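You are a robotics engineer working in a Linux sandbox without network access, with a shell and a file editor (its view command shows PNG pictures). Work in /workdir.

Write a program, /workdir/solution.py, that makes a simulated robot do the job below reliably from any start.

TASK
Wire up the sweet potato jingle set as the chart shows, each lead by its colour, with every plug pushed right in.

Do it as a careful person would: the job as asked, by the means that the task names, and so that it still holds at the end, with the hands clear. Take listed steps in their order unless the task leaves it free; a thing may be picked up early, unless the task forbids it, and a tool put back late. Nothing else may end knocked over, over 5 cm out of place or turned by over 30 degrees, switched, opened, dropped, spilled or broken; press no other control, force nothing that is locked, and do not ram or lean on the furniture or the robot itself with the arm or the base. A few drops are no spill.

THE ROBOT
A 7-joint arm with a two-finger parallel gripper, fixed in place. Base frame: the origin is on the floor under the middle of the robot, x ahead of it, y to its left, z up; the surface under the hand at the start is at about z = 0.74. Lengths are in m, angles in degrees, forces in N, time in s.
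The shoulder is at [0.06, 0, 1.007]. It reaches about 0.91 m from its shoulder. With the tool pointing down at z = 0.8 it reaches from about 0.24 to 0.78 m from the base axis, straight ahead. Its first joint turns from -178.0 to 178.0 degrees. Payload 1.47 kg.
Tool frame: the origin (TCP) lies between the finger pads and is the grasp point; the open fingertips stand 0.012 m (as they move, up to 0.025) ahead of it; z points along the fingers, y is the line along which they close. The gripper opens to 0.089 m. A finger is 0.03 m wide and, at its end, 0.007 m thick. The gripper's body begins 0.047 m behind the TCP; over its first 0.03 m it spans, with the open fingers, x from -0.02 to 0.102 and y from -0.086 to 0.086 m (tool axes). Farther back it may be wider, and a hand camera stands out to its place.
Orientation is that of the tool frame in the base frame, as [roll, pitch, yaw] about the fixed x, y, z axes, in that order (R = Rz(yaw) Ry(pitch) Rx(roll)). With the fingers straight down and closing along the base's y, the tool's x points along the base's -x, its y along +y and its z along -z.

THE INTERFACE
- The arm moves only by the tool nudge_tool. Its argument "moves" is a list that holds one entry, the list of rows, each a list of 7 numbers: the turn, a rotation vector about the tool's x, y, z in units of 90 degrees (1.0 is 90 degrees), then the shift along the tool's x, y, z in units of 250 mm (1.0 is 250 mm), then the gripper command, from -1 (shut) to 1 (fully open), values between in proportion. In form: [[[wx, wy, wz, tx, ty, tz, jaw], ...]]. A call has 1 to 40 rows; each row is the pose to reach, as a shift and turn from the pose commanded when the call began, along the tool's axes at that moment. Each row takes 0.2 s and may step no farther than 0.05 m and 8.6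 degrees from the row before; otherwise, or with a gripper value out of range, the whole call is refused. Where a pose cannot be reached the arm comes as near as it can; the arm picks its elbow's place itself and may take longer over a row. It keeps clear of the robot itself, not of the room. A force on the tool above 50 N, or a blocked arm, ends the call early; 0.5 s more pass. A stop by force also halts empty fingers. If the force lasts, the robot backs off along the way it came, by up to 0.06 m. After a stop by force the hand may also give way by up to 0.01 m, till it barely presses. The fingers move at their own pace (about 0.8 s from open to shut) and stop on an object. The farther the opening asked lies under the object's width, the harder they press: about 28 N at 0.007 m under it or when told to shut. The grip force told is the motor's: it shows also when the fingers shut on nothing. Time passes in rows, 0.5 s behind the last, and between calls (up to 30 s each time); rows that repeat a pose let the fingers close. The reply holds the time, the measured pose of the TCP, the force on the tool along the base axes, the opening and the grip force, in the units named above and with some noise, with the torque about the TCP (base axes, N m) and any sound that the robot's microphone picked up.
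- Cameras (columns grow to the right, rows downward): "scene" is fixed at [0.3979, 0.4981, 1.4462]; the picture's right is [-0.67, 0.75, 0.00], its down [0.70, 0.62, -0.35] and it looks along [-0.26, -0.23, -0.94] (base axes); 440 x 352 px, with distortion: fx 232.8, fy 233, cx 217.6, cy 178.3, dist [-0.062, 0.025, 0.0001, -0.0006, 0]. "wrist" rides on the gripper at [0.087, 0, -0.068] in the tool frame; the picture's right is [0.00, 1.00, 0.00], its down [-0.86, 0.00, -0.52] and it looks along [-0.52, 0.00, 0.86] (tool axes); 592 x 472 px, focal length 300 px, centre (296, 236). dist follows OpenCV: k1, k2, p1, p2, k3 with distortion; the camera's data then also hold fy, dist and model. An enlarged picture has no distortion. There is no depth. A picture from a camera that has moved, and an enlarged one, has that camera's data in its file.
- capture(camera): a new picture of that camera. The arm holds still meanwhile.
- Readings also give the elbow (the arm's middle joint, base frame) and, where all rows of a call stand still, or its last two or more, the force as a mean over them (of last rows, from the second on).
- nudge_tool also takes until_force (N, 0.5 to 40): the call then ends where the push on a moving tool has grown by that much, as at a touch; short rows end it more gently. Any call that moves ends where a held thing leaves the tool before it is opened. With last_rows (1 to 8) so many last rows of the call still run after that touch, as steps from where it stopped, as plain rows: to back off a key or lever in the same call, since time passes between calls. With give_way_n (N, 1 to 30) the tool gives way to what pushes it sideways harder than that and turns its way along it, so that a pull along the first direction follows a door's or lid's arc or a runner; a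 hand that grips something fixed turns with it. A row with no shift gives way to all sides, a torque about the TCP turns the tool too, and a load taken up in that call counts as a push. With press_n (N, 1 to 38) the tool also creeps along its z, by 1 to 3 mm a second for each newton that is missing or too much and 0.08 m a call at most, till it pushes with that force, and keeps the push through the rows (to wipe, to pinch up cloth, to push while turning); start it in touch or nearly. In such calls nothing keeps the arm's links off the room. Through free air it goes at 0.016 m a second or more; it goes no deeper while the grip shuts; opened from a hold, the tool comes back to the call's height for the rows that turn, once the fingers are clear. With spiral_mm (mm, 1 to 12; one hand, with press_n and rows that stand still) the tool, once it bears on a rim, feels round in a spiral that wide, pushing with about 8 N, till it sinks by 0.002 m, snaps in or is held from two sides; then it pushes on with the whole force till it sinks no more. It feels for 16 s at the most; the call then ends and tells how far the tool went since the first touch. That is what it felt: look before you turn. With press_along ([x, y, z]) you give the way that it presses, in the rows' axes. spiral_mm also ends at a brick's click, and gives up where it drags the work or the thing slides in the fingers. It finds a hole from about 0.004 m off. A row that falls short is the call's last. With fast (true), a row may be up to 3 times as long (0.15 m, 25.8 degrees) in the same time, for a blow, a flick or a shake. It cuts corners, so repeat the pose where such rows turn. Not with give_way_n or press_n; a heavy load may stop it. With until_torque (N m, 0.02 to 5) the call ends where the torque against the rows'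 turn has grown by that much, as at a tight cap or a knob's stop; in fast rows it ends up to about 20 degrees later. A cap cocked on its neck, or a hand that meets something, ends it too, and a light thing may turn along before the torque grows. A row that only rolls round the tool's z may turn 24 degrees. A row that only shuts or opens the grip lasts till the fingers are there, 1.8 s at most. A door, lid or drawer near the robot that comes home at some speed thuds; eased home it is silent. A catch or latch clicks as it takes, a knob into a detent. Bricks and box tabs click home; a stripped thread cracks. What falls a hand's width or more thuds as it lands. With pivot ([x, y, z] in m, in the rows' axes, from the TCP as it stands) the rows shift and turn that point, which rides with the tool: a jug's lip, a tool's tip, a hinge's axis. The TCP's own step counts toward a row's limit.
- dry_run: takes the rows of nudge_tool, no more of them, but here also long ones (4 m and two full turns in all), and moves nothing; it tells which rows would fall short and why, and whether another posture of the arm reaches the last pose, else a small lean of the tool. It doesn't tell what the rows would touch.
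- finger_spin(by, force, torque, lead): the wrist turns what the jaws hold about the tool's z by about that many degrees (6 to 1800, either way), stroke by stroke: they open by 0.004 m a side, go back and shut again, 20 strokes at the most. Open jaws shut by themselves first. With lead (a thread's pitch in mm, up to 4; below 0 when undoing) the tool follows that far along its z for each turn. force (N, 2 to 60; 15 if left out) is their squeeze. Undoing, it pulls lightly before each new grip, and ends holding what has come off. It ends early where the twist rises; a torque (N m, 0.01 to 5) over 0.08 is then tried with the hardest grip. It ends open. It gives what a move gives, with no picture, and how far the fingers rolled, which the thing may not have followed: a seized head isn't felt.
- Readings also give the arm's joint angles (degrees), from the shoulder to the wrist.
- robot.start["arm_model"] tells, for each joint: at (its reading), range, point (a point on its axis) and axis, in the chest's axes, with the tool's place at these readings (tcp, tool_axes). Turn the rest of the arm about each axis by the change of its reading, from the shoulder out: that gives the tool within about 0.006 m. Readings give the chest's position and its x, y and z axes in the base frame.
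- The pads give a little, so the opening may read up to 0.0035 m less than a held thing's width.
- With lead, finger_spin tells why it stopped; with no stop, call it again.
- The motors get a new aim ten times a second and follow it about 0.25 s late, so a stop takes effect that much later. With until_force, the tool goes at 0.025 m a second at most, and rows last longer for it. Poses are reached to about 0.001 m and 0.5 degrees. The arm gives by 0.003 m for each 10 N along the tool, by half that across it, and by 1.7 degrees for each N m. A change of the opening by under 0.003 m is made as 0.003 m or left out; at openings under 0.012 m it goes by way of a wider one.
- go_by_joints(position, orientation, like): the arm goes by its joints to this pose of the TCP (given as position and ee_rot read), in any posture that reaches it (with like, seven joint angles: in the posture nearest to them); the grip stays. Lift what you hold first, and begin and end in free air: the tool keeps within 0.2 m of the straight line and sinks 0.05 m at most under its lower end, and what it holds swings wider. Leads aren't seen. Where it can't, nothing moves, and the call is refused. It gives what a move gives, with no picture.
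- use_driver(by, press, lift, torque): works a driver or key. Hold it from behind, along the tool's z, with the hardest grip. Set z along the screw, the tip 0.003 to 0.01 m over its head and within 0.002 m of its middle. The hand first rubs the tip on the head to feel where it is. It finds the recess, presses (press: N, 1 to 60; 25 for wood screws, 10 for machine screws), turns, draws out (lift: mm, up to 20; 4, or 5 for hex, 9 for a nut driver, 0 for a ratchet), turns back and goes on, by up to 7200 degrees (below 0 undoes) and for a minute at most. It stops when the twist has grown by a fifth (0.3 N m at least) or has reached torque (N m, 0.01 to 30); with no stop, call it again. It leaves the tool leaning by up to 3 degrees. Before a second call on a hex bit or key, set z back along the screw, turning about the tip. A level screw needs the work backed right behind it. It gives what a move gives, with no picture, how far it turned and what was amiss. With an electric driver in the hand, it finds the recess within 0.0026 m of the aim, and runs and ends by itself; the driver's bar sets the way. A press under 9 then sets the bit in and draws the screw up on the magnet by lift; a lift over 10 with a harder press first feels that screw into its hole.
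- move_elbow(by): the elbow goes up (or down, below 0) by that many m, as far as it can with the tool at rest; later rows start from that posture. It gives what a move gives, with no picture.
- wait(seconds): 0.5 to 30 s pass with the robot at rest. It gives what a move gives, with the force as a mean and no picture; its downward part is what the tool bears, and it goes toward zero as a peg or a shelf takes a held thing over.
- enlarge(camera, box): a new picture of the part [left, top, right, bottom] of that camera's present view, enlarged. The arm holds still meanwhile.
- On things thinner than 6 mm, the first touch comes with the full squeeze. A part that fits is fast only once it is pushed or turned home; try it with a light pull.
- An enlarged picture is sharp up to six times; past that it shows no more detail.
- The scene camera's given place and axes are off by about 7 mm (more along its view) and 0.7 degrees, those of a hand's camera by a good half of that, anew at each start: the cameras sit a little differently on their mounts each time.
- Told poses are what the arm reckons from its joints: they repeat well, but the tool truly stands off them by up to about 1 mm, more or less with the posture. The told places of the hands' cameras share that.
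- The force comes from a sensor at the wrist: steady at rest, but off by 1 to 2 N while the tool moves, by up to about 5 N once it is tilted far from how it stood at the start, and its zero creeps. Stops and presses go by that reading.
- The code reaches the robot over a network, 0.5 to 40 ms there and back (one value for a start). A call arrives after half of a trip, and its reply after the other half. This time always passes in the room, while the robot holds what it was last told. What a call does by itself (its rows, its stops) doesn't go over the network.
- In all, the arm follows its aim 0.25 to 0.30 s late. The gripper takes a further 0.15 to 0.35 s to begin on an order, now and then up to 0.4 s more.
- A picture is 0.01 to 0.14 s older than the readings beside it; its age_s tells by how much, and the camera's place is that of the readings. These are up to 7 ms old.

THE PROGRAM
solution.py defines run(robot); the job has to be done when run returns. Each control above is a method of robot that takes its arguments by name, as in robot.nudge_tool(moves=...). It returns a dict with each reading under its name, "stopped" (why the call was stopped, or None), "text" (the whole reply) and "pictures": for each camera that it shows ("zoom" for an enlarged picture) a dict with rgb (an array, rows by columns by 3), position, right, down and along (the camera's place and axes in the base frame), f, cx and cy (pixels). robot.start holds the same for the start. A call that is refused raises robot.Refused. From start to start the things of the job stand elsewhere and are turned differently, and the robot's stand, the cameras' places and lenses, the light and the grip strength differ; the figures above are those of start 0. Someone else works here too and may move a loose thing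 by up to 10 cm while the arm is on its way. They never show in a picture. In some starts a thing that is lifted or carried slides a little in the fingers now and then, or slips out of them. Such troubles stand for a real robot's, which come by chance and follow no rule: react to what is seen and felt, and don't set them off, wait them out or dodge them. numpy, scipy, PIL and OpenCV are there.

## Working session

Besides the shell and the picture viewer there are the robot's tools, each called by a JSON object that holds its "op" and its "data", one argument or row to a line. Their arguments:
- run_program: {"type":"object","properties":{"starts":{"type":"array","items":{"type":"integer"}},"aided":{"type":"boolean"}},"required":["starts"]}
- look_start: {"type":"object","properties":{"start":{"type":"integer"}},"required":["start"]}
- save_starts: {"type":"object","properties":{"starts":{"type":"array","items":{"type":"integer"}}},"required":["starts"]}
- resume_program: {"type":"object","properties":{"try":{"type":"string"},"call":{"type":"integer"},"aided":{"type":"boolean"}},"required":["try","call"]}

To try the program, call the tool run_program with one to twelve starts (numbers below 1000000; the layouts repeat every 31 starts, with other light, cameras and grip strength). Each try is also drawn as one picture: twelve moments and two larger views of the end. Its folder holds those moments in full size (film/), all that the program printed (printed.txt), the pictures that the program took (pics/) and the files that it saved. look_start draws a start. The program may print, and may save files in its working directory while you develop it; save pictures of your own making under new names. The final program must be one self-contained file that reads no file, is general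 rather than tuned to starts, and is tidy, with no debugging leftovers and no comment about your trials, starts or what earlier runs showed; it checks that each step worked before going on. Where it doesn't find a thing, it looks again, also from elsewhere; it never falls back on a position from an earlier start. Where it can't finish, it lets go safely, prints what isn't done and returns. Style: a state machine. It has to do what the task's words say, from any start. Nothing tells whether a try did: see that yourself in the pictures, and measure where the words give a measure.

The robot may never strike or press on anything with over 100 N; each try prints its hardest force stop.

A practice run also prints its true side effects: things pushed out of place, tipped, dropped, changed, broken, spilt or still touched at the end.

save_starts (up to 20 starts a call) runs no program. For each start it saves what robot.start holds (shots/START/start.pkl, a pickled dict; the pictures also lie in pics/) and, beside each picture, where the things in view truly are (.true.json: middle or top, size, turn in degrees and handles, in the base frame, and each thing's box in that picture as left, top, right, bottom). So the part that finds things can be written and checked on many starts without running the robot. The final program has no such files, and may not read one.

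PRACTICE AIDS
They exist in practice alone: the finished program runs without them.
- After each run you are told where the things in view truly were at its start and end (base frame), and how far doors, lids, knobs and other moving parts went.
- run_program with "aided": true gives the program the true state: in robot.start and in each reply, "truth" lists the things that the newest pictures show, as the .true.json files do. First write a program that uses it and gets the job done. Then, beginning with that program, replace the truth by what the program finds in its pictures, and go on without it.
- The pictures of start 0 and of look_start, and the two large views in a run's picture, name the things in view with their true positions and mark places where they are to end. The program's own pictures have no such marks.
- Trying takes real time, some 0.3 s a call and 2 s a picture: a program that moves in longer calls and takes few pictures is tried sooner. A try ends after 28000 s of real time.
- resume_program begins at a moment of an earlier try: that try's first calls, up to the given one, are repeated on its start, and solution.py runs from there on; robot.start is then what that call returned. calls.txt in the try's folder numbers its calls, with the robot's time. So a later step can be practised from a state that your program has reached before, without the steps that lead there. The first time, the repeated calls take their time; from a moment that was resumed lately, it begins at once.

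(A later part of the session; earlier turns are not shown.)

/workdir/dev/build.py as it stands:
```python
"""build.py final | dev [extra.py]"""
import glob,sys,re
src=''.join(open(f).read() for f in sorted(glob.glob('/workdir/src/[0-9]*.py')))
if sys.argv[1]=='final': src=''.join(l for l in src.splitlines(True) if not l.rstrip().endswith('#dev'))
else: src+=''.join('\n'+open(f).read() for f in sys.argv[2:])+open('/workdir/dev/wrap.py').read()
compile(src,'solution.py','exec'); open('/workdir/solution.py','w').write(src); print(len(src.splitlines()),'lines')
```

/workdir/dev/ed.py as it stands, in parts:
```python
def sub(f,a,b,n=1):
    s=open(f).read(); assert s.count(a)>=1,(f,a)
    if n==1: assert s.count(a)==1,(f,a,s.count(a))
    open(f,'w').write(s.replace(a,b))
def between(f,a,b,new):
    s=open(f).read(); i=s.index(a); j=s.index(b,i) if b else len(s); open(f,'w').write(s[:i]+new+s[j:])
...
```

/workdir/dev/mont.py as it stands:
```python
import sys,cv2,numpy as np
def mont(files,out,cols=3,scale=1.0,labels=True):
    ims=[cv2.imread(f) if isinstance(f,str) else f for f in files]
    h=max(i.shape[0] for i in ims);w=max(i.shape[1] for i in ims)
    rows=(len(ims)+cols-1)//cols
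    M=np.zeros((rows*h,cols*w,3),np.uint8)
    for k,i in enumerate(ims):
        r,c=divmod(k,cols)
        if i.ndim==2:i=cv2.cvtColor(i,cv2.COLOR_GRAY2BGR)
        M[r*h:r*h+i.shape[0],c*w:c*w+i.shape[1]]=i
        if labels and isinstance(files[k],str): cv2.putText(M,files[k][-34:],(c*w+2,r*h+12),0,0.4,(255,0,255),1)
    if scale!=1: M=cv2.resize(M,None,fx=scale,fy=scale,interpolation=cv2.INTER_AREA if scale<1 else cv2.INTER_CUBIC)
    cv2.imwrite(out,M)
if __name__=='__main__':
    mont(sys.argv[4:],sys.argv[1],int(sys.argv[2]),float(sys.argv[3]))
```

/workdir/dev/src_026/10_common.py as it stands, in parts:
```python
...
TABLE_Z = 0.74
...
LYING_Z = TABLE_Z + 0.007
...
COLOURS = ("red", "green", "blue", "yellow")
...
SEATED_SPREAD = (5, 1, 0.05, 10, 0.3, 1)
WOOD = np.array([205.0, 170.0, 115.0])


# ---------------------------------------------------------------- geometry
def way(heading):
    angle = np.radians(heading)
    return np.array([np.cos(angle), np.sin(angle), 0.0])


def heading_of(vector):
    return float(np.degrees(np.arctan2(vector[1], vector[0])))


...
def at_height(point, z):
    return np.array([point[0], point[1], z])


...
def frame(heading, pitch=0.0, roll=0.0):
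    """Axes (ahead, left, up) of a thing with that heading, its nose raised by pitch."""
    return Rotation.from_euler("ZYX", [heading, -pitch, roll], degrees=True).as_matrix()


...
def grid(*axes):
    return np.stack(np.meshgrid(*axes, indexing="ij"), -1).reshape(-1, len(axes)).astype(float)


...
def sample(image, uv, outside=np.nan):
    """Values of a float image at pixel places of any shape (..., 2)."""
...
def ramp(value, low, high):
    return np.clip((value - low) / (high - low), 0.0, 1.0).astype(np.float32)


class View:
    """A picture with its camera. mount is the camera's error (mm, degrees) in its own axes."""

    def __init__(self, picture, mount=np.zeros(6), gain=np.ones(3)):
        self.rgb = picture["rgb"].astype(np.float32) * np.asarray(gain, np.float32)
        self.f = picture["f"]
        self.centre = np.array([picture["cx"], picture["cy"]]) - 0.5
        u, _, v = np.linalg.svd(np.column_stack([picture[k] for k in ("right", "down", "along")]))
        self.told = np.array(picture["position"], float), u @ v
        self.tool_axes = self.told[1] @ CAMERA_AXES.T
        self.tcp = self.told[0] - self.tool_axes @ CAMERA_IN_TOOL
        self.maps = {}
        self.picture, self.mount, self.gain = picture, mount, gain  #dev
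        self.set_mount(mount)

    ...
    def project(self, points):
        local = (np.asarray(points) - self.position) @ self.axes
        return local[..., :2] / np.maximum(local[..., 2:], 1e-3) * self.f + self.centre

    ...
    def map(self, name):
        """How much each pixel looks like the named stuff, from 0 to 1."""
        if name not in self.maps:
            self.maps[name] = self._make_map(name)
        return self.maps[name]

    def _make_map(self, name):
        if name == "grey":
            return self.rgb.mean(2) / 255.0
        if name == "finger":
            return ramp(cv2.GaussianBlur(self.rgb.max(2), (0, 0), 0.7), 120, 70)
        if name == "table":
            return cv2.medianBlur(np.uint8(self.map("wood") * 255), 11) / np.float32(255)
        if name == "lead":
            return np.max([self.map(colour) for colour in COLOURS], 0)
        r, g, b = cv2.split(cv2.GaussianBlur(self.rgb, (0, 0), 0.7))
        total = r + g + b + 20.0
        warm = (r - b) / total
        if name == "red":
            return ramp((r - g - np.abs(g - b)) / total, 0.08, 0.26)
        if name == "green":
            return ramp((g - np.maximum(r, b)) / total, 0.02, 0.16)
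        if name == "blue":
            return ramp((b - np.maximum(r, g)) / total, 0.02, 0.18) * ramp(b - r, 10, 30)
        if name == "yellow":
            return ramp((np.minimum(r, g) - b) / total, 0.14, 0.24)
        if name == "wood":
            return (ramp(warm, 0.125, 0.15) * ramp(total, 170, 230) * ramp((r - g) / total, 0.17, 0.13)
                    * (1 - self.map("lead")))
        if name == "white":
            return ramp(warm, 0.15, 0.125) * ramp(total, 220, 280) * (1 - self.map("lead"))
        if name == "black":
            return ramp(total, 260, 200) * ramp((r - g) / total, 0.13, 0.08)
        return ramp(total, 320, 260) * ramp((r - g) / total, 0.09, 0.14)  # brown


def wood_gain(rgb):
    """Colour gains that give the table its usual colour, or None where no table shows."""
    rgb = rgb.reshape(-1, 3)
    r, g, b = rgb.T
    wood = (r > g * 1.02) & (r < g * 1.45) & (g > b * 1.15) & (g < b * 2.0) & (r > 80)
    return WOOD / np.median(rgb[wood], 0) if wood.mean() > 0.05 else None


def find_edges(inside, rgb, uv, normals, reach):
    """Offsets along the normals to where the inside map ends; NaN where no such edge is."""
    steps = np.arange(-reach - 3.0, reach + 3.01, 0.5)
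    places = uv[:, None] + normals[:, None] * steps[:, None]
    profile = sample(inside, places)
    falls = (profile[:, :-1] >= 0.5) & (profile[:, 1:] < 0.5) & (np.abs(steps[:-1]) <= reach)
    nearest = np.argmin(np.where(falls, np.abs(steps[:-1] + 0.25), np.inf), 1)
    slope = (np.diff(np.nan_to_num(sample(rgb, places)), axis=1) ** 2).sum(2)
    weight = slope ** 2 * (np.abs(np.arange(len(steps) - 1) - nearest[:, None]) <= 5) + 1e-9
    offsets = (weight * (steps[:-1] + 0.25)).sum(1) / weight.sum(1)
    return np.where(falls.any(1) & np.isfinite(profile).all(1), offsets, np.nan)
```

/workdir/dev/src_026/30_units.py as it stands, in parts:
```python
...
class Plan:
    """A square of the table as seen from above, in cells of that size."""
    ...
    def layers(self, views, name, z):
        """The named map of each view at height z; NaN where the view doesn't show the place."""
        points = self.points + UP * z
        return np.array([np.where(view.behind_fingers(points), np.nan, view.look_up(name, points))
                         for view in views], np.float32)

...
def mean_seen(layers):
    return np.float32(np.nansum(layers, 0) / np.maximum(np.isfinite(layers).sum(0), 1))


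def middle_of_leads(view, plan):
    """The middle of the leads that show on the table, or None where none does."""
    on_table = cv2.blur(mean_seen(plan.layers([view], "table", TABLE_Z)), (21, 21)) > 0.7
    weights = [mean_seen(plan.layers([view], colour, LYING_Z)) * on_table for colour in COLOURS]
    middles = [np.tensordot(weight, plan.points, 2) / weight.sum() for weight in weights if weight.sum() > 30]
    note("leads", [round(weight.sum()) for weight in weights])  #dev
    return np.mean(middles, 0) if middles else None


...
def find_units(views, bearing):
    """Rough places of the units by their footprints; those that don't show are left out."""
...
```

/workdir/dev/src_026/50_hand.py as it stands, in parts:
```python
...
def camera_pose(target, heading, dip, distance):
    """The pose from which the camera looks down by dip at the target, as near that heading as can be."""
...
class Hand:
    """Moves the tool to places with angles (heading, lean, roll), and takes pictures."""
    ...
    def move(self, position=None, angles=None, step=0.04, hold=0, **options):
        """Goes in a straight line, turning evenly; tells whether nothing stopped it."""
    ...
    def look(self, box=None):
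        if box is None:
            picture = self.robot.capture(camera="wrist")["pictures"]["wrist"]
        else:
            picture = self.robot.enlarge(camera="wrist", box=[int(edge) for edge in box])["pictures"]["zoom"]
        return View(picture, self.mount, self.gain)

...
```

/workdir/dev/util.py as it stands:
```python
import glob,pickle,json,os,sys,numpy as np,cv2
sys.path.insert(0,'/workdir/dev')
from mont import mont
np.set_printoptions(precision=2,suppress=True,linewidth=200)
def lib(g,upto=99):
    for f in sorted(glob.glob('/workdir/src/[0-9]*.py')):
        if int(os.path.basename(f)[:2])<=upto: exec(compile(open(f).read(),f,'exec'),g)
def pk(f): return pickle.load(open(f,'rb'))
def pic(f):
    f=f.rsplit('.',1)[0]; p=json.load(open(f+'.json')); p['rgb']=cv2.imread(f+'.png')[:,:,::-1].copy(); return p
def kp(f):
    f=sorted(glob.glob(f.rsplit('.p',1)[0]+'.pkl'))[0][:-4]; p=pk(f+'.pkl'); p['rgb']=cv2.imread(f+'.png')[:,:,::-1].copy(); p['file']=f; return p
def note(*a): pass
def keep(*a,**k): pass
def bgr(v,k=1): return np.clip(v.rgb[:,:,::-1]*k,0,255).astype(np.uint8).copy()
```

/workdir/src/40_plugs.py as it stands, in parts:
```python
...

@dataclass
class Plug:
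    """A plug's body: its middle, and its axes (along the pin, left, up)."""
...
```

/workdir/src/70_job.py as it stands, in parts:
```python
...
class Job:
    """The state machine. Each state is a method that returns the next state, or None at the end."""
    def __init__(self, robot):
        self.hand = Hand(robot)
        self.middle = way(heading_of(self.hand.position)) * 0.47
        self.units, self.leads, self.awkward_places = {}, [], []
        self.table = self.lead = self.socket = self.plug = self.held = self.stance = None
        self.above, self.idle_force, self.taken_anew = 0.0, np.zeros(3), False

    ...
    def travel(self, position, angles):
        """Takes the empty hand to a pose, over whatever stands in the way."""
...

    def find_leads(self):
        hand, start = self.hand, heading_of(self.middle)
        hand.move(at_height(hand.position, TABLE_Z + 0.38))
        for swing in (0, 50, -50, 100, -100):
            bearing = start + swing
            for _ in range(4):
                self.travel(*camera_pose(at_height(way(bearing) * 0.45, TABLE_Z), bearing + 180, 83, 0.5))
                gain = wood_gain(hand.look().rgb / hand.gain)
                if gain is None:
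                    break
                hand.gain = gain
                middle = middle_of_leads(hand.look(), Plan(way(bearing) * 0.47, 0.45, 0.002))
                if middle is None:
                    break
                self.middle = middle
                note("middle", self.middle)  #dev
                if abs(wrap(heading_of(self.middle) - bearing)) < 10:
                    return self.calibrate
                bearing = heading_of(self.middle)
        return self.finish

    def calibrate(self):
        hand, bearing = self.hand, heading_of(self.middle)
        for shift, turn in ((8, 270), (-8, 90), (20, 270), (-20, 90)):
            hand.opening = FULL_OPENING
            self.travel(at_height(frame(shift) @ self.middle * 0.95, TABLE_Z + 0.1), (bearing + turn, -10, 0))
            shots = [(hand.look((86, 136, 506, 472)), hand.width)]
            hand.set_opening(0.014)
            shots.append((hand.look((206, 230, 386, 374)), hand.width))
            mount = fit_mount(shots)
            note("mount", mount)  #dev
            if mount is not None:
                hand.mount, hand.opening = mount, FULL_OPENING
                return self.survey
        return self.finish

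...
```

```bash
cd /workdir && cp -r src dev/src_032 && cat dev/ed.py && cat dev/wrap.py && cat > /tmp/e.py <<'E'
import sys; sys.path.insert(0,'/workdir/dev')
from ed import *
sub(C,'''        self.rgb = picture["rgb"].astype(np.float32) * np.asarray(gain, np.float32)
''','''        self.raw, self.rgb = picture["rgb"], balanced(picture["rgb"], gain)
''')
s=open(C).read()
a=s.index('def wood_gain'); b=s.index('def find_edges')
s=s[:a]+s[b:]
s=s.replace('''class View:''','''def wood_gain(raw):
    """Colour gains that give the table, the yellowest large thing in view, its usual colour."""
    pixels = cv2.blur(raw.astype(np.float32), (5, 5)).reshape(-1, 3)
    pixels = pixels[pixels[:, 1] >= 0.5 * np.percentile(pixels[:, 1], 90)]
    tint = np.log((pixels[:, 1] + 1) / (pixels[:, 2] + 1))
    wood = pixels[np.abs(tint - np.percentile(tint, 85, method="nearest")) < 0.08]
    unclipped = wood[wood[:, 0] <= max(CLIPPED, np.percentile(wood[:, 0], 2))]
    return WOOD / np.median(unclipped / unclipped[:, 1:2], 0) / np.median(wood[:, 1])


def balanced(raw, gain):
    """The picture with the gains applied, and its red made up from green and blue where it is clipped."""
    r, g, b = cv2.split(np.float32(raw * gain))
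    made_up = g + (g - b) * np.float32((WOOD[0] - WOOD[1]) / (WOOD[1] - WOOD[2]))
    return cv2.merge([np.where(raw[..., 0] > CLIPPED, np.maximum(r, made_up), r), g, b])


class View:''')
s=s.replace('''WOOD = np.array([205.0, 170.0, 115.0])
''','''WOOD = np.array([205.0, 170.0, 115.0])
CLIPPED = 245
''')
open(C,'w').write(s)
s=open(U).read()
a=s.index('def middle_of_leads'); b=s.index('@dataclass\nclass Unit')
s=s[:a]+'''def lead_middles(view, plan):
    """The middle of each lead that shows on the table, by its colour."""
    table = mean_seen(plan.layers([view], "table", TABLE_Z))
    on_table = cv2.morphologyEx(table, cv2.MORPH_CLOSE, np.ones((25, 25))) > 0.5
    weights = {colour: mean_seen(plan.layers([view], colour, LYING_Z)) * on_table for colour in COLOURS}
    note("leads", [round(weight.sum()) for weight in weights.values()])  #dev
    return {colour: np.tensordot(weight, plan.points, 2) / weight.sum()
            for colour, weight in weights.items() if weight.sum() > 30}


'''+s[b:]
open(U,'w').write(s)
s=open(J).read()
a=s.index('    def find_leads'); b=s.index('    def calibrate')
s=s[:a]+'''    def leads_toward(self, bearing):
        """Looks down at the table that way, sets the colour gains by it and gives the leads' middles."""
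        hand = self.hand
        self.travel(*camera_pose(at_height(way(bearing) * 0.45, TABLE_Z), bearing + 180, 83, 0.5))
        hand.gain = wood_gain(hand.look().raw)
        return lead_middles(hand.look(), Plan(way(bearing) * 0.47, 0.45, 0.002))

    def find_leads(self):
        hand, seen = self.hand, {}
        start = heading_of(hand.position)
        hand.move(at_height(hand.position, TABLE_Z + 0.38))
        for swing in (0, -35, 35, -70, 70, -105, 105):
            if len(seen) < len(COLOURS):
                seen.update(self.leads_toward(start + swing))
        if not seen:
            return self.finish
        seen.update(self.leads_toward(heading_of(sum(seen.values()))))
        self.middle = sum(seen.values()) / len(seen)
        note("middle", self.middle, WOOD / hand.gain)  #dev
        return self.calibrate

'''+s[b:]
s=s.replace('''        self.middle = way(heading_of(self.hand.position)) * 0.47
''','')
s=s.replace("self.table = self.lead = self.socket","self.middle = self.table = self.lead = self.socket")
open(J,'w').write(s)
E
python3 /tmp/e.py; python3 -c "import numpy; print(numpy.__version__)"; cat > /tmp/a.py <<'E'
import sys; sys.path.insert(0,'/workdir/dev')
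from util import *
import re
lib(globals(),40)
def note(*a): print(a[1],end=' ')
for d in sorted(glob.glob('runs/02[16]_*')+glob.glob('runs/032_*')):
    fs=sorted(glob.glob(d+'/pics/*.png')); z=[i for i,f in enumerate(fs) if 'zoom' in f][0]
    print(d[5:],end=' ')
    for f in (fs[4],fs[z-1]):
        p=pic(f); g=wood_gain(p['rgb']); v=View(p,gain=g); b=heading_of(v.tcp)
        m=lead_middles(v,Plan(way(b)*.47,.45,.002)); c=sum(m.values())/len(m); print(round(b),'->',round(heading_of(c)),c[:2],end=' | ')
    w=WOOD/g; o=WOOD/kp(d+'/k001_u.png')['gain']; print(w.round(),(w/o/(w[1]/o[1])))
E
python3 /tmp/a.py
```

```text
def sub(f,a,b,n=1):
    s=open(f).read(); assert s.count(a)>=1,(f,a)
    if n==1: assert s.count(a)==1,(f,a,s.count(a))
    open(f,'w').write(s.replace(a,b))
def between(f,a,b,new):
    s=open(f).read(); i=s.index(a); j=s.index(b,i) if b else len(s); open(f,'w').write(s[:i]+new+s[j:])
C,K,U,S,P,H,L,J=['/workdir/src/'+x for x in('10_common.py','20_calibration.py','30_units.py','32_sockets.py','40_plugs.py','50_hand.py','60_planning.py','70_job.py')]


# ================================================================ development wrapper
import pickle, time, traceback
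np.set_printoptions(precision=4, suppress=True, linewidth=250, legacy='1.25')
DEV = dict(n=0, pics=0, truth=None, t0=time.time())
def note(*a):
    with open("log.txt", "a") as f: print(*a, file=f)
def keep(name, view=None, **extra):
    p = dict(DEV["pic"] if view is None else view.picture); p.update(extra)
    if view is not None: p.update(mount=view.mount, gain=view.gain)
    DEV["pics"] += 1; name = "k%03d_%s" % (DEV["pics"], name)
    cv2.imwrite(name + ".png", p.pop("rgb")[:, :, ::-1]); pickle.dump(p, open(name + ".pkl", "wb")); note("   [pic", name + "]")
def truth_plugs(colour):
    return [(np.array(t["centre"]), t["yaw"] + 90, t.get("tilt")) for t in DEV["truth"] or [] if t["name"] == colour + " plug" and "yaw" in t]
def report(tag, plug, found, *more):
    T = truth_plugs(plug.colour); a = angles_of(plug.axes); e = ""
    if T:
        c, h, tilt = min(T, key=lambda t: np.linalg.norm(t[0] - plug.centre))
        e = "err %.1f %.1f %.1f h%.1f tilt%s" % (*(plug.along((PIN_LENGTH[plug.colour] - .0095) / 2) - c) @ frame(h) * 1e3, wrap(a[0] - h), tilt)
    note(">", tag, plug.colour, plug.centre, "a %.0f %.1f %.0f" % tuple(a), "q%.2f" % found, "ch", fit_plug.dbg[0].round(1), e, *more)
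class Spy:
    def __init__(s, r): s.r = r; s.start = r.start; s.Refused = r.Refused; s.last = r.start
    def __getattr__(s, name):
        def call(**kw):
            DEV["n"] += 1
            r = getattr(s.r, name)(**kw)
            if name in ("capture", "enlarge"):
                DEV["truth"] = r.get("truth")
                for p in r["pictures"].values(): p.update(truth=r.get("truth"), width=s.last["width"]); DEV["pic"] = p
            elif name == "dry_run": note("  #%d dry" % DEV["n"], {k: v for k, v in r.items() if k != "pictures"})
            else:
                s.last = r; a = angles_of(Rotation.from_euler("xyz", r["ee_rot"], degrees=True).as_matrix() * FLIP)
                note("  #%d t%.0f/%.0f" % (DEV["n"], r["t"], time.time() - DEV["t0"]), "%.4f %.4f %.4f" % tuple(r["position"]), "a %.0f %.0f %.0f" % tuple(a), "F %.0f %.0f %.0f" % tuple(np.array(r["force"]) @ frame(a[0])),
                     "w%.1f" % (r["width"] * 1e3), "q", *[round(q) for q in r["joint angles"]], *["%s=%s" % (k, v) for k, v in kw.items() if k not in ("moves", "press_along")], r["stopped"] or "",
                     *[l for l in r["text"].split("\n") if "sound" in l or "heard" in l or "short" in l])
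            return r
        return call
_run = run
def run(robot):
    try: _run(Spy(robot))
    except Exception:
        note(traceback.format_exc()); print(traceback.format_exc()[-400:])
def peek(self, tag):
    if DEV["truth"] is None: return
    r = self.hand.robot.capture(camera="scene"); keep("s_" + tag); row = self.units["player"]; DEV["truth"] = DEV["truth"] or []
    T = sorted([row.local(t["centre"]) for t in r.get("truth") or [] if t["name"] == self.lead.colour + " plug"], key=lambda p: p[2])
    note("! peek", tag, "tcp %.2f %.2f %.2f" % tuple(row.local(self.hand.position)), *["plug %.2f %.2f %.3f" % tuple(p) for p in T[:1]])
2.3.5
021_start16 [11, 269, 0, 398] 13 -> 35 [0.39 0.27] | [123, 230, 184, 607] 33 -> 49 [0.3  0.34] | [195. 160. 115.] [1. 1. 1.]
021_start17 [383, 439, 277, 771] 21 -> 46 [0.42 0.43] | [476, 377, 312, 764] 40 -> 47 [0.41 0.44] | [205. 169. 115.] [1.   1.   0.99]
021_start19 [590, 0, 410, 5] 95 -> 70 [0.19 0.55] | [502, 277, 319, 13] 74 -> 64 [0.24 0.49] | [184. 151. 101.] [1.   1.   0.99]
021_start21 [372, 377, 205, 620] 44 -> 50 [0.37 0.45] | [372, 377, 205, 620] 44 -> 50 [0.37 0.45] | [192. 167. 121.] [1. 1. 1.]
021_start22 [297, 329, 222, 469] 54 -> 51 [0.35 0.43] | [297, 329, 222, 469] 54 -> 51 [0.35 0.43] | [199. 176. 135.] [0.99 1.   1.  ]
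021_start23 [279, 237, 196, 44] 64 -> 48 [0.38 0.42] | [197, 271, 170, 545] 34 -> 39 [0.42 0.34] | [214. 186. 143.] [1. 1. 1.]
021_start24 [222, 234, 186, 464] 49 -> 48 [0.31 0.34] | [222, 234, 186, 464] 49 -> 48 [0.31 0.34] | [212. 178. 133.] [1. 1. 1.]
021_start26 [108, 253, 188, 331] 48 -> 38 [0.37 0.29] | [13, 282, 197, 462] 38 -> 38 [0.36 0.28] | [210. 178. 133.] [1.   1.   0.99]
021_start28 [6, 216, 176, 376] 21 -> 49 [0.34 0.4 ] | [288, 198, 168, 510] 56 -> 59 [0.27 0.44] | [221. 193. 141.] [1. 1. 1.]
021_start49 [122, 196, 165, 610] 45 -> 62 [0.23 0.43] | [122, 196, 165, 610] 45 -> 62 [0.23 0.43] | [216. 181. 122.] [1.   1.   0.99]
021_start61 [54, 332, 117, 264] 0 -> 29 [0.55 0.31] | [360, 292, 194, 659] 43 -> 44 [0.39 0.38] | [200. 172. 131.] [1. 1. 1.]
021_start8 [94, 114, 198, 44] 71 -> 52 [0.32 0.41] | [244, 278, 195, 584] 27 -> 33 [0.4  0.26] | [160. 137. 100.] [1.01 1.   0.99]
026_start62 [514, 114, 294, 5] 87 -> 64 [0.25 0.52] | [477, 378, 240, 305] 56 -> 55 [0.31 0.44] | [218. 189. 135.] [1. 1. 1.]
026_start64 [239, 0, 183, 29] 95 -> 73 [0.14 0.45] | [234, 35, 149, 144] 79 -> 63 [0.21 0.4 ] | [225. 197. 146.] [1. 1. 1.]
026_start65 [14, 287, 0, 290] 6 -> 30 [0.43 0.25] | [4, 239, 91, 648] 28 -> 44 [0.35 0.34] | [199. 169. 123.] [1. 1. 1.]
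026_start66 [245, 207, 182, 630] 50 -> 45 [0.39 0.4 ] | [245, 207, 182, 630] 50 -> 45 [0.39 0.4 ] | [196. 163. 112.] [1. 1. 1.]
026_start67 [566, 462, 348, 703] 52 -> 41 [0.41 0.36] | [509, 476, 353, 764] 42 -> 40 [0.41 0.35] | [182. 148. 104.] [1.   1.   0.99]
026_start68 [128, 291, 189, 602] 29 -> 49 [0.36 0.41] | [320, 294, 217, 516] 49 -> 50 [0.35 0.41] | [210. 184. 136.] [1. 1. 1.]
026_start69 [293, 15, 280, 25] 78 -> 62 [0.23 0.43] | [340, 230, 252, 605] 53 -> 51 [0.3  0.36] | [193. 163. 125.] [1. 1. 1.]
026_start71 [307, 219, 205, 112] 67 -> 45 [0.38 0.38] | [312, 252, 170, 695] 41 -> 37 [0.4 0.3] | [197. 160. 115.] [1. 1. 1.]
026_start73 [616, 375, 316, 530] 59 -> 47 [0.34 0.36] | [594, 458, 311, 682] 49 -> 45 [0.35 0.35] | [186. 160. 127.] [0.99 1.   1.  ]
026_start80 [293, 209, 181, 177] 78 -> 64 [0.21 0.44] | [301, 208, 166, 461] 61 -> 64 [0.21 0.43] | [235. 199. 144.] [1. 1. 1.]
026_start89 [612, 377, 336, 163] 80 -> 56 [0.34 0.49] | [587, 414, 262, 505] 59 -> 54 [0.34 0.47] | [235. 193. 139.] [1.01 1.   0.99]
026_start92 [3, 485, 314, 493] 13 -> 35 [0.46 0.33] | [355, 471, 317, 735] 36 -> 44 [0.38 0.37] | [214. 177. 130.] [1. 1. 1.]
032_start111 [603, 474, 331, 483] 57 -> 63 [0.22 0.44] | [603, 474, 331, 483] 57 -> 63 [0.22 0.44] | [189. 183. 144.] [0.99 1.   1.01]
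032_start120 [399, 328, 210, 428] 57 -> 54 [0.34 0.47] | [399, 328, 210, 428] 57 -> 54 [0.34 0.47] | [198. 195. 160.] [0.98 1.   1.01]
032_start136 [485, 0, 216, 73] 88 -> 62 [0.28 0.53] | [316, 217, 159, 553] 55 -> 52 [0.34 0.43] | [244. 181. 125.] [1.06 1.   0.98]
032_start137 [267, 198, 164, 304] 53 -> 47 [0.35 0.37] | [267, 198, 164, 304] 53 -> 47 [0.35 0.37] | [190. 153. 102.] [0.99 1.   0.99]
032_start138 [76, 0, 252, 22] 93 -> 73 [0.15 0.49] | [240, 278, 171, 420] 53 -> 52 [0.29 0.38] | [218. 203. 171.] [0.99 1.   1.  ]
032_start153 [14, 181, 0, 252] 3 -> 31 [0.45 0.27] | [7, 225, 201, 568] 31 -> 46 [0.35 0.36] | [241. 213. 158.] [1.01 1.   1.  ]
032_start161 [422, 378, 340, 205] 64 -> 51 [0.35 0.43] | [389, 398, 284, 503] 52 -> 50 [0.35 0.42] | [215. 190. 147.] [1. 1. 1.]
032_start179 [12, 294, 0, 390] 13 -> 29 [0.4  0.22] | [28, 327, 115, 677] 28 -> 43 [0.34 0.31] | [180. 161. 124.] [0.99 1.   1.  ]
032_start183 [325, 480, 369, 655] 40 -> 58 [0.27 0.42] | [606, 384, 372, 541] 61 -> 62 [0.24 0.45] | [180. 153. 116.] [0.99 1.   1.  ]
032_start196 [455, 0, 126, 28] 84 -> 62 [0.25 0.47] | [455, 0, 126, 28] 84 -> 62 [0.25 0.47] | [253. 205. 146.] [1.03 1.   0.98]
032_start68 [130, 293, 187, 603] 29 -> 49 [0.36 0.41] | [313, 288, 221, 529] 49 -> 50 [0.35 0.41] | [210. 184. 136.] [1. 1. 1.]
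032_start89 [603, 372, 340, 161] 80 -> 56 [0.34 0.49] | [587, 417, 265, 504] 59 -> 54 [0.34 0.47] | [235. 193. 139.] [1.01 1.   0.99]
```

```bash
cd /workdir && cat > /tmp/e.py <<'E'
import sys; sys.path.insert(0,'/workdir/dev')
from ed import *
between(J,'    def find_leads','    def calibrate','''    def find_leads(self):
        hand, seen = self.hand, {}
        hand.move(at_height(hand.position, TABLE_Z + 0.38))
        for swing in (0, 0, -35, 35, -70, 70, -105, 105):
            seen.update(self.leads_toward(heading_of(self.middle) + swing))
            if seen:
                self.middle = sum(seen.values()) / len(seen)
            if len(seen) == len(COLOURS):
                break
        if not seen:
            return self.finish
        seen.update(self.leads_toward(heading_of(self.middle)))
        self.middle = sum(seen.values()) / len(seen)
        note("middle", self.middle, WOOD / hand.gain)  #dev
        return self.calibrate

''')
sub(J,"self.middle = self.table = self.lead = self.socket","self.table = self.lead = self.socket")
sub(J,'''        self.hand = Hand(robot)
''','''        self.hand = Hand(robot)
        self.middle = self.hand.position
''')
E
python3 /tmp/e.py; cat > dev/units_test.py <<'E'
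import sys; sys.path.insert(0,'/workdir/dev')
from util import *
import re
from multiprocessing import Pool
cv2.setNumThreads(1)
lib(globals(),40)
def job(a):
    d,name,target=a
    fs=sorted(glob.glob(d+'/pics/*.png')); z=[i for i,f in enumerate(fs) if 'zoom' in f][0]
    p=pic(fs[z-1]); w=WOOD/wood_gain(p['rgb']); k=np.ones(3) if target is None else np.array(target)/w
    def pert(p): p=dict(p); p['rgb']=np.uint8(np.clip(p['rgb']*k,0,255)); return p
    g=wood_gain(pert(p)['rgb']); log=open(d+'/log.txt').read()
    b=heading_of(np.array(re.findall(r'middle \[(.*?)\]',log)[-1].split(),float))
    T={n:np.array(x.split(),float) for n,x in re.findall(r'(\w+) True \[(.*?)\]',log)}
    ps=[kp(f) for f in sorted(glob.glob(d+'/k*_u.png'))[:3]]
    u=find_units([View(pert(p),p['mount'],g) for p in ps],b)
    e={n:((u[n].face-T[n])@frame(45)*1e3)[:2] for n in u if n in T}
    return d,name,len(u),e
if __name__=='__main__':
    ds=sorted(sum([glob.glob(x) for x in sys.argv[1:]],[]))
    for name,t in (('asis',None),('bright',(275,228,168)),('orange',(268,198,136)),('blue',(215,218,188)),('dark',(145,122,88)),('yellow',(200,160,100))):
        R=Pool().map(job,[(d,name,t) for d in ds])
        print(name,'missing',[(r[0][5:],r[2]) for r in R if r[2]<5])
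        for n in ('battery','sensor','player','speaker','lantern'):
            E=np.array([r[3][n] for r in R if n in r[3]]); print('   ',n,E.min(0).round(),np.median(E,0).round(),E.max(0).round(),[r[0][5:] for r in R if n in r[3] and np.abs(r[3][n]).max()>18])
E
nproc; time python3 dev/units_test.py 'runs/02[16]_*' 'runs/032_*'
```

```text
2
asis missing [('021_start26', 4), ('032_start196', 4)]
    battery [-16.  -8.] [-4. -2.] [1. 3.] []
    sensor [-15.  -5.] [-3. -0.] [1. 3.] []
    player [-4. -5.] [-0. -1.] [18.  8.] []
    speaker [-6. -5.] [-2.  0.] [2. 4.] []
    lantern [-9. -5.] [-2.  1.] [1. 6.] []
bright missing [('021_start26', 4), ('032_start196', 4)]
    battery [-16. -10.] [-4. -2.] [-0.  3.] []
    sensor [-15.  -5.] [-3.  0.] [0. 3.] []
    player [-6. -5.] [-2. -0.] [1. 3.] []
    speaker [-6. -3.] [-3.  0.] [2. 4.] []
    lantern [-9. -5.] [-2.  2.] [1. 7.] []
orange missing [('021_start26', 4), ('032_start196', 4)]
    battery [-16. -10.] [-4. -2.] [-0.  3.] []
    sensor [-15.  -5.] [-3.  0.] [0. 3.] []
    player [-4. -5.] [-2. -0.] [1. 3.] []
    speaker [-6. -3.] [-3.  0.] [2. 4.] []
    lantern [-9. -5.] [-2.  2.] [1. 7.] []
blue missing [('021_start26', 4), ('032_start196', 4)]
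    battery [-16.  -8.] [-4. -2.] [1. 3.] []
    sensor [-15.  -5.] [-3. -0.] [1. 3.] []
    player [-4. -9.] [-1. -1.] [35. 11.] ['026_start80', '032_start89']
    speaker [-6. -5.] [-3.  0.] [2. 4.] []
    lantern [-9. -5.] [-2.  1.] [1. 6.] []
dark missing [('021_start26', 4), ('032_start196', 4)]
    battery [-16.  -8.] [-4. -2.] [1. 3.] []
    sensor [-15.  -5.] [-3. -0.] [1. 3.] []
    player [-4. -9.] [-0. -1.] [35. 11.] ['026_start80', '032_start89']
    speaker [-6. -5.] [-3.  0.] [2. 4.] []
    lantern [-9. -5.] [-2.  1.] [1. 6.] []
Still running in the background as job /tmp/bash_jobs.1000/d52d6b1b8c36 (pid 9700).
```

```bash
cd /workdir && kill -- -$(cat /tmp/bash_jobs.1000/d52d6b1b8c36/pid); cat > /tmp/a.py <<'E'
import sys; sys.path.insert(0,'/workdir/dev')
from util import *
import re
lib(globals(),40)
for d in sorted(glob.glob('runs/02[16]_*')+glob.glob('runs/032_*')):
    fs=sorted(glob.glob(d+'/pics/*.png')); z=[i for i,f in enumerate(fs) if 'zoom' in f][0]
    g=wood_gain(pic(fs[z-1])['rgb']); log=open(d+'/log.txt').read()
    T={n:np.array(x.split(),float) for n,x in re.findall(r'(\w+) True \[(.*?)\]',log)}
    if 'player' not in T: continue
    F=[];W=[]
    for f in sorted(glob.glob(d+'/k*_u.png'))[:3]:
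        p=kp(f); v=View(p,p['mount'],g); im=cv2.GaussianBlur(v.rgb,(0,0),1)
        o=at_height(T['player'],.74)
        F.append(sample(im,v.project(o+grid([0],np.arange(-.08,.08,.003),np.arange(.006,.022,.003))@frame(45).T)))
        W.append(sample(im,v.project(o+grid(np.arange(-.05,-.01,.004),np.arange(-.4,.4,.004),[0])@frame(45).T)))
    def ch(X):
        X=np.concatenate(X); X=X[np.isfinite(X).all(1)]; r,g,b=X.T; t=r+g+b+20; return np.c_[(r-b)/t,(r-g)/t,(g-b)/t]*1e3,t
    (f,tf),(w,tw)=ch(F),ch(W)
    print('%-14s'%d[5:],'face',np.percentile(f,50,0).round(),np.percentile(f,90,0).round(),round(np.median(tf)),' wood',np.percentile(w,10,0).round(),np.percentile(w,50,0).round(),round(np.median(tw)))
E
python3 /tmp/a.py
```

```text
021_start16    face [116.  47.  70.] [126.  53.  74.] 356  wood [165.  59. 108.] [185.  71. 114.] 450
021_start17    face [129.  52.  76.] [137.  58.  79.] 447  wood [172.  47. 109.] [191.  75. 116.] 550
021_start19    face [114.  45.  69.] [120.  49.  74.] 369  wood [112.  56.  56.] [187.  72. 114.] 454
021_start21    face [125.  48.  78.] [129.  52.  80.] 373  wood [126.  53.  81.] [189.  75. 115.] 450
021_start22    face [109.  39.  70.] [120.  44.  77.] 353  wood [148.  35. 104.] [187.  71. 117.] 453
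021_start23    face [123.  45.  78.] [129.  48.  81.] 339  wood [152.  26. 106.] [183.  70. 114.] 436
021_start24    face [114.  42.  72.] [122.  47.  76.] 397  wood [171.  65. 105.] [185.  73. 112.] 474
021_start26    face [124.  50.  74.] [132.  56.  77.] 403  wood [171.  63. 108.] [187.  74. 113.] 483
021_start28    face [123.  49.  74.] [130.  53.  78.] 341  wood [154.  62.  88.] [188.  75. 113.] 429
021_start49    face [124.  49.  74.] [129.  54.  77.] 366  wood [149.  38.  98.] [184.  73. 113.] 459
021_start61    face [122.  50.  71.] [130.  55.  76.] 393  wood [179.  68. 109.] [191.  77. 114.] 477
021_start8     face [115.  44.  71.] [120.  48.  73.] 400  wood [151.  28. 107.] [181.  69. 113.] 515
026_start62    face [128.  53.  75.] [135.  58.  79.] 379  wood [91. 24. 64.] [189.  75. 114.] 449
026_start64    face [138.  60.  78.] [147.  66.  82.] 338  wood [175.  69. 105.] [191.  78. 114.] 435
026_start65    face [121.  47.  75.] [137.  55.  81.] 348  wood [173.  64. 109.] [185.  71. 115.] 448
026_start66    face [111.  46.  66.] [122.  51.  73.] 363  wood [113.  58.  49.] [186.  72. 114.] 473
026_start67    face [110.  46.  64.] [122.  52.  71.] 364  wood [155.  63.  88.] [187.  73. 114.] 508
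026_start68    face [128.  50.  77.] [133.  54.  81.] 327  wood [162.  65.  97.] [190.  75. 114.] 443
026_start69    face [121.  47.  74.] [126.  49.  78.] 355  wood [174.  68. 106.] [184.  71. 113.] 443
026_start71    face [124.  52.  72.] [134.  58.  77.] 367  wood [167.  49. 109.] [188.  73. 115.] 503
026_start73    face [121.  47.  74.] [124.  50.  76.] 380  wood [179.  69. 110.] [188.  73. 115.] 482
026_start80    face [138.  57.  81.] [142.  62.  83.] 327  wood [137.  38.  88.] [182.  72. 113.] 443
026_start92    face [117.  46.  72.] [126.  52.  76.] 381  wood [179.  68. 110.] [189.  74. 115.] 485
032_start111   face [108.  39.  68.] [116.  45.  72.] 378  wood [91.  7. 82.] [184.  71. 114.] 432
032_start120   face [118.  45.  74.] [127.  49.  78.] 348  wood [170.  43. 111.] [189.  75. 115.] 457
032_start137   face [116.  45.  71.] [127.  51.  76.] 348  wood [172.  47. 110.] [186.  71. 115.] 494
032_start138   face [110.  39.  72.] [118.  43.  76.] 384  wood [147.  37. 107.] [183.  70. 113.] 456
032_start153   face [134.  57.  77.] [144.  65.  80.] 341  wood [166.  58. 107.] [183.  71. 112.] 451
032_start161   face [135.  55.  80.] [143.  61.  84.] 328  wood [164.  66.  96.] [192.  79. 113.] 457
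032_start179   face [111.  40.  71.] [120.  45.  76.] 381  wood [178.  68. 110.] [185.  71. 114.] 457
032_start183   face [113.  42.  71.] [118.  44.  75.] 387  wood [140.  57.  81.] [186.  71. 114.] 490
032_start68    face [127.  50.  77.] [132.  54.  81.] 325  wood [164.  66.  98.] [190.  76. 115.] 443
032_start89    face [139.  60.  78.] [146.  67.  81.] 360  wood [172.  42. 111.] [193.  78. 116.] 476
```

```bash
cd /workdir && cat > /tmp/a.py <<'E'
import sys; sys.path.insert(0,'/workdir/dev')
from util import *
import re
lib(globals(),40)
for d in sorted(glob.glob('runs/02[16]_*')+glob.glob('runs/032_*')):
    fs=sorted(glob.glob(d+'/pics/*.png')); z=[i for i,f in enumerate(fs) if 'zoom' in f][0]
    g=wood_gain(pic(fs[z-1])['rgb']); log=open(d+'/log.txt').read()
    T={n:np.array(x.split(),float) for n,x in re.findall(r'(\w+) True \[(.*?)\]',log)}
    if 'player' not in T: continue
    F=[];W=[]
    for f in sorted(glob.glob(d+'/k*_u.png'))[:3]+sorted(glob.glob(d+'/k*_t.png'))[:2]:
        p=kp(f); v=View(p,p['mount'],g); im=cv2.GaussianBlur(v.rgb,(0,0),1); md=cv2.medianBlur(np.uint8(np.clip(v.rgb*.8,0,255)),21)/np.float32(.8)
        md[cv2.dilate(v.map('lead'),np.ones((21,21)))>.3]=np.nan; md[cv2.erode(v.rgb.max(2),np.ones((11,11)))<90]=np.nan
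        o=at_height(T['player'],.74)
        if '_u' in f: F.append(sample(im,v.project(o+grid([0],np.arange(-.08,.08,.003),np.arange(.006,.022,.003))@frame(45).T)))
        W.append(sample(md,v.project(o+grid(np.arange(-.25,-.02,.01),np.arange(-.4,.4,.01),[0])@frame(45).T)))
    def ch(X):
        X=np.concatenate(X); X=X[np.isfinite(X).all(1)]; r,g,b=X.T; t=r+g+b+20; return np.c_[(r-b)/t,(g-b)/t,(g-b)/(g+b+13)]*1e3
    f,w=ch(F),ch(W)
    print('%-14s'%d[5:],'face',np.percentile(f,80,0).round(),' wood',np.percentile(w,1,0).round(),np.percentile(w,5,0).round())
E
python3 /tmp/a.py
```

```text
021_start16    face [121.  73. 119.]  wood [164. 102. 173.] [167. 104. 176.]
021_start17    face [133.  78. 129.]  wood [161. 101. 170.] [165. 103. 175.]
021_start19    face [118.  72. 118.]  wood [159. 101. 170.] [164. 103. 174.]
021_start21    face [128.  79. 130.]  wood [160. 102. 173.] [164. 103. 175.]
021_start22    face [117.  75. 122.]  wood [164. 102. 173.] [169. 104. 177.]
021_start23    face [125.  80. 131.]  wood [166. 102. 173.] [167. 103. 175.]
021_start24    face [120.  75. 123.]  wood [160. 102. 172.] [162. 103. 174.]
021_start26    face [129.  76. 126.]  wood [162. 102. 173.] [165. 103. 174.]
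021_start28    face [128.  77. 127.]  wood [157. 100. 168.] [162. 102. 173.]
021_start49    face [127.  76. 125.]  wood [152.  96. 162.] [156.  98. 165.]
021_start61    face [127.  74. 122.]  wood [159. 102. 171.] [165. 104. 177.]
021_start8     face [119.  72. 118.]  wood [164.  98. 167.] [166. 100. 169.]
026_start62    face [133.  77. 128.]  wood [160. 100. 170.] [164. 103. 174.]
026_start64    face [144.  81. 135.]  wood [165. 101. 173.] [167. 104. 176.]
026_start65    face [125.  77. 126.]  wood [163. 103. 174.] [166. 104. 176.]
026_start66    face [120.  71. 117.]  wood [162. 101. 171.] [168. 104. 176.]
026_start67    face [117.  69. 113.]  wood [158. 100. 169.] [163. 102. 173.]
026_start68    face [131.  80. 132.]  wood [159. 101. 171.] [163. 103. 175.]
026_start69    face [125.  77. 126.]  wood [167. 101. 172.] [169. 103. 175.]
026_start71    face [128.  75. 123.]  wood [161. 102. 172.] [164. 103. 174.]
026_start73    face [123.  75. 124.]  wood [162. 103. 175.] [166. 104. 178.]
026_start80    face [141.  82. 137.]  wood [151.  96. 161.] [155.  98. 165.]
026_start92    face [123.  74. 121.]  wood [160. 104. 175.] [163. 104. 176.]
032_start111   face [111.  71. 114.]  wood [157. 101. 170.] [161. 103. 174.]
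032_start120   face [121.  76. 124.]  wood [166. 103. 176.] [169. 105. 178.]
032_start137   face [120.  73. 119.]  wood [161. 100. 170.] [166. 102. 174.]
032_start138   face [113.  74. 120.]  wood [170. 104. 177.] [171. 105. 180.]
032_start153   face [140.  78. 131.]  wood [155. 100. 168.] [161. 101. 171.]
032_start161   face [139.  82. 137.]  wood [162. 102. 172.] [166. 104. 177.]
032_start179   face [117.  74. 121.]  wood [163. 103. 174.] [166. 104. 177.]
032_start183   face [117.  74. 121.]  wood [158.  99. 166.] [162. 101. 171.]
032_start68    face [131.  80. 132.]  wood [160. 102. 172.] [164. 103. 175.]
032_start89    face [143.  80. 133.]  wood [164. 102. 174.] [167. 104. 177.]
```

```bash
cd /workdir && cat > /tmp/e.py <<'E'
import sys; sys.path.insert(0,'/workdir/dev')
from ed import *
sub(C,"warm = (r - b) / total","warm = ramp((g - b) / (g + b + 13.0), 0.138, 0.158)")
sub(C,'''            return (ramp(warm, 0.125, 0.15) * ramp(total, 170, 230) * ramp((r - g) / total, 0.17, 0.13)
                    * (1 - self.map("lead")))
''','''            return warm * ramp(total, 170, 230) * ramp((r - g) / total, 0.17, 0.13) * (1 - self.map("lead"))
''')
sub(C,"ramp(warm, 0.15, 0.125) *","(1 - warm) *")
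E
python3 /tmp/e.py; sed -i "s/,('bright',(275,228,168)),('orange',(268,198,136)),('blue',(215,218,188)),('dark',(145,122,88)),('yellow',(200,160,100)))/,('orange',(275,205,140)))/" dev/units_test.py; time python3 dev/units_test.py 'runs/02[16]_*' 'runs/032_*'
```

```text
asis missing [('021_start26', 4), ('032_start196', 4)]
    battery [-16. -12.] [-4. -2.] [-0.  3.] []
    sensor [-15.  -5.] [-4.  0.] [0. 4.] []
    player [-6. -5.] [-2. -0.] [1. 4.] []
    speaker [-6. -5.] [-2.  0.] [2. 4.] []
    lantern [-9. -5.] [-2.  2.] [1. 6.] []
orange missing [('021_start26', 4), ('032_start196', 4)]
    battery [-20. -17.] [-5. -2.] [-2.  3.] ['021_start19']
    sensor [-17.  -5.] [-4.  1.] [0. 4.] []
    player [-12.  -4.] [-3. -0.] [0. 4.] []
    speaker [-8. -5.] [-3.  0.] [2. 6.] []
    lantern [-9. -6.] [-2.  2.] [1. 6.] []
real	3m49.384s
user	6m46.162s
sys	0m0.846s
```

```bash
cd /workdir && cat > dev/survey_only.py <<'E'
Job.choose = lambda self: None
E
python3 dev/build.py dev dev/survey_only.py
```

```text
1618 lines
```

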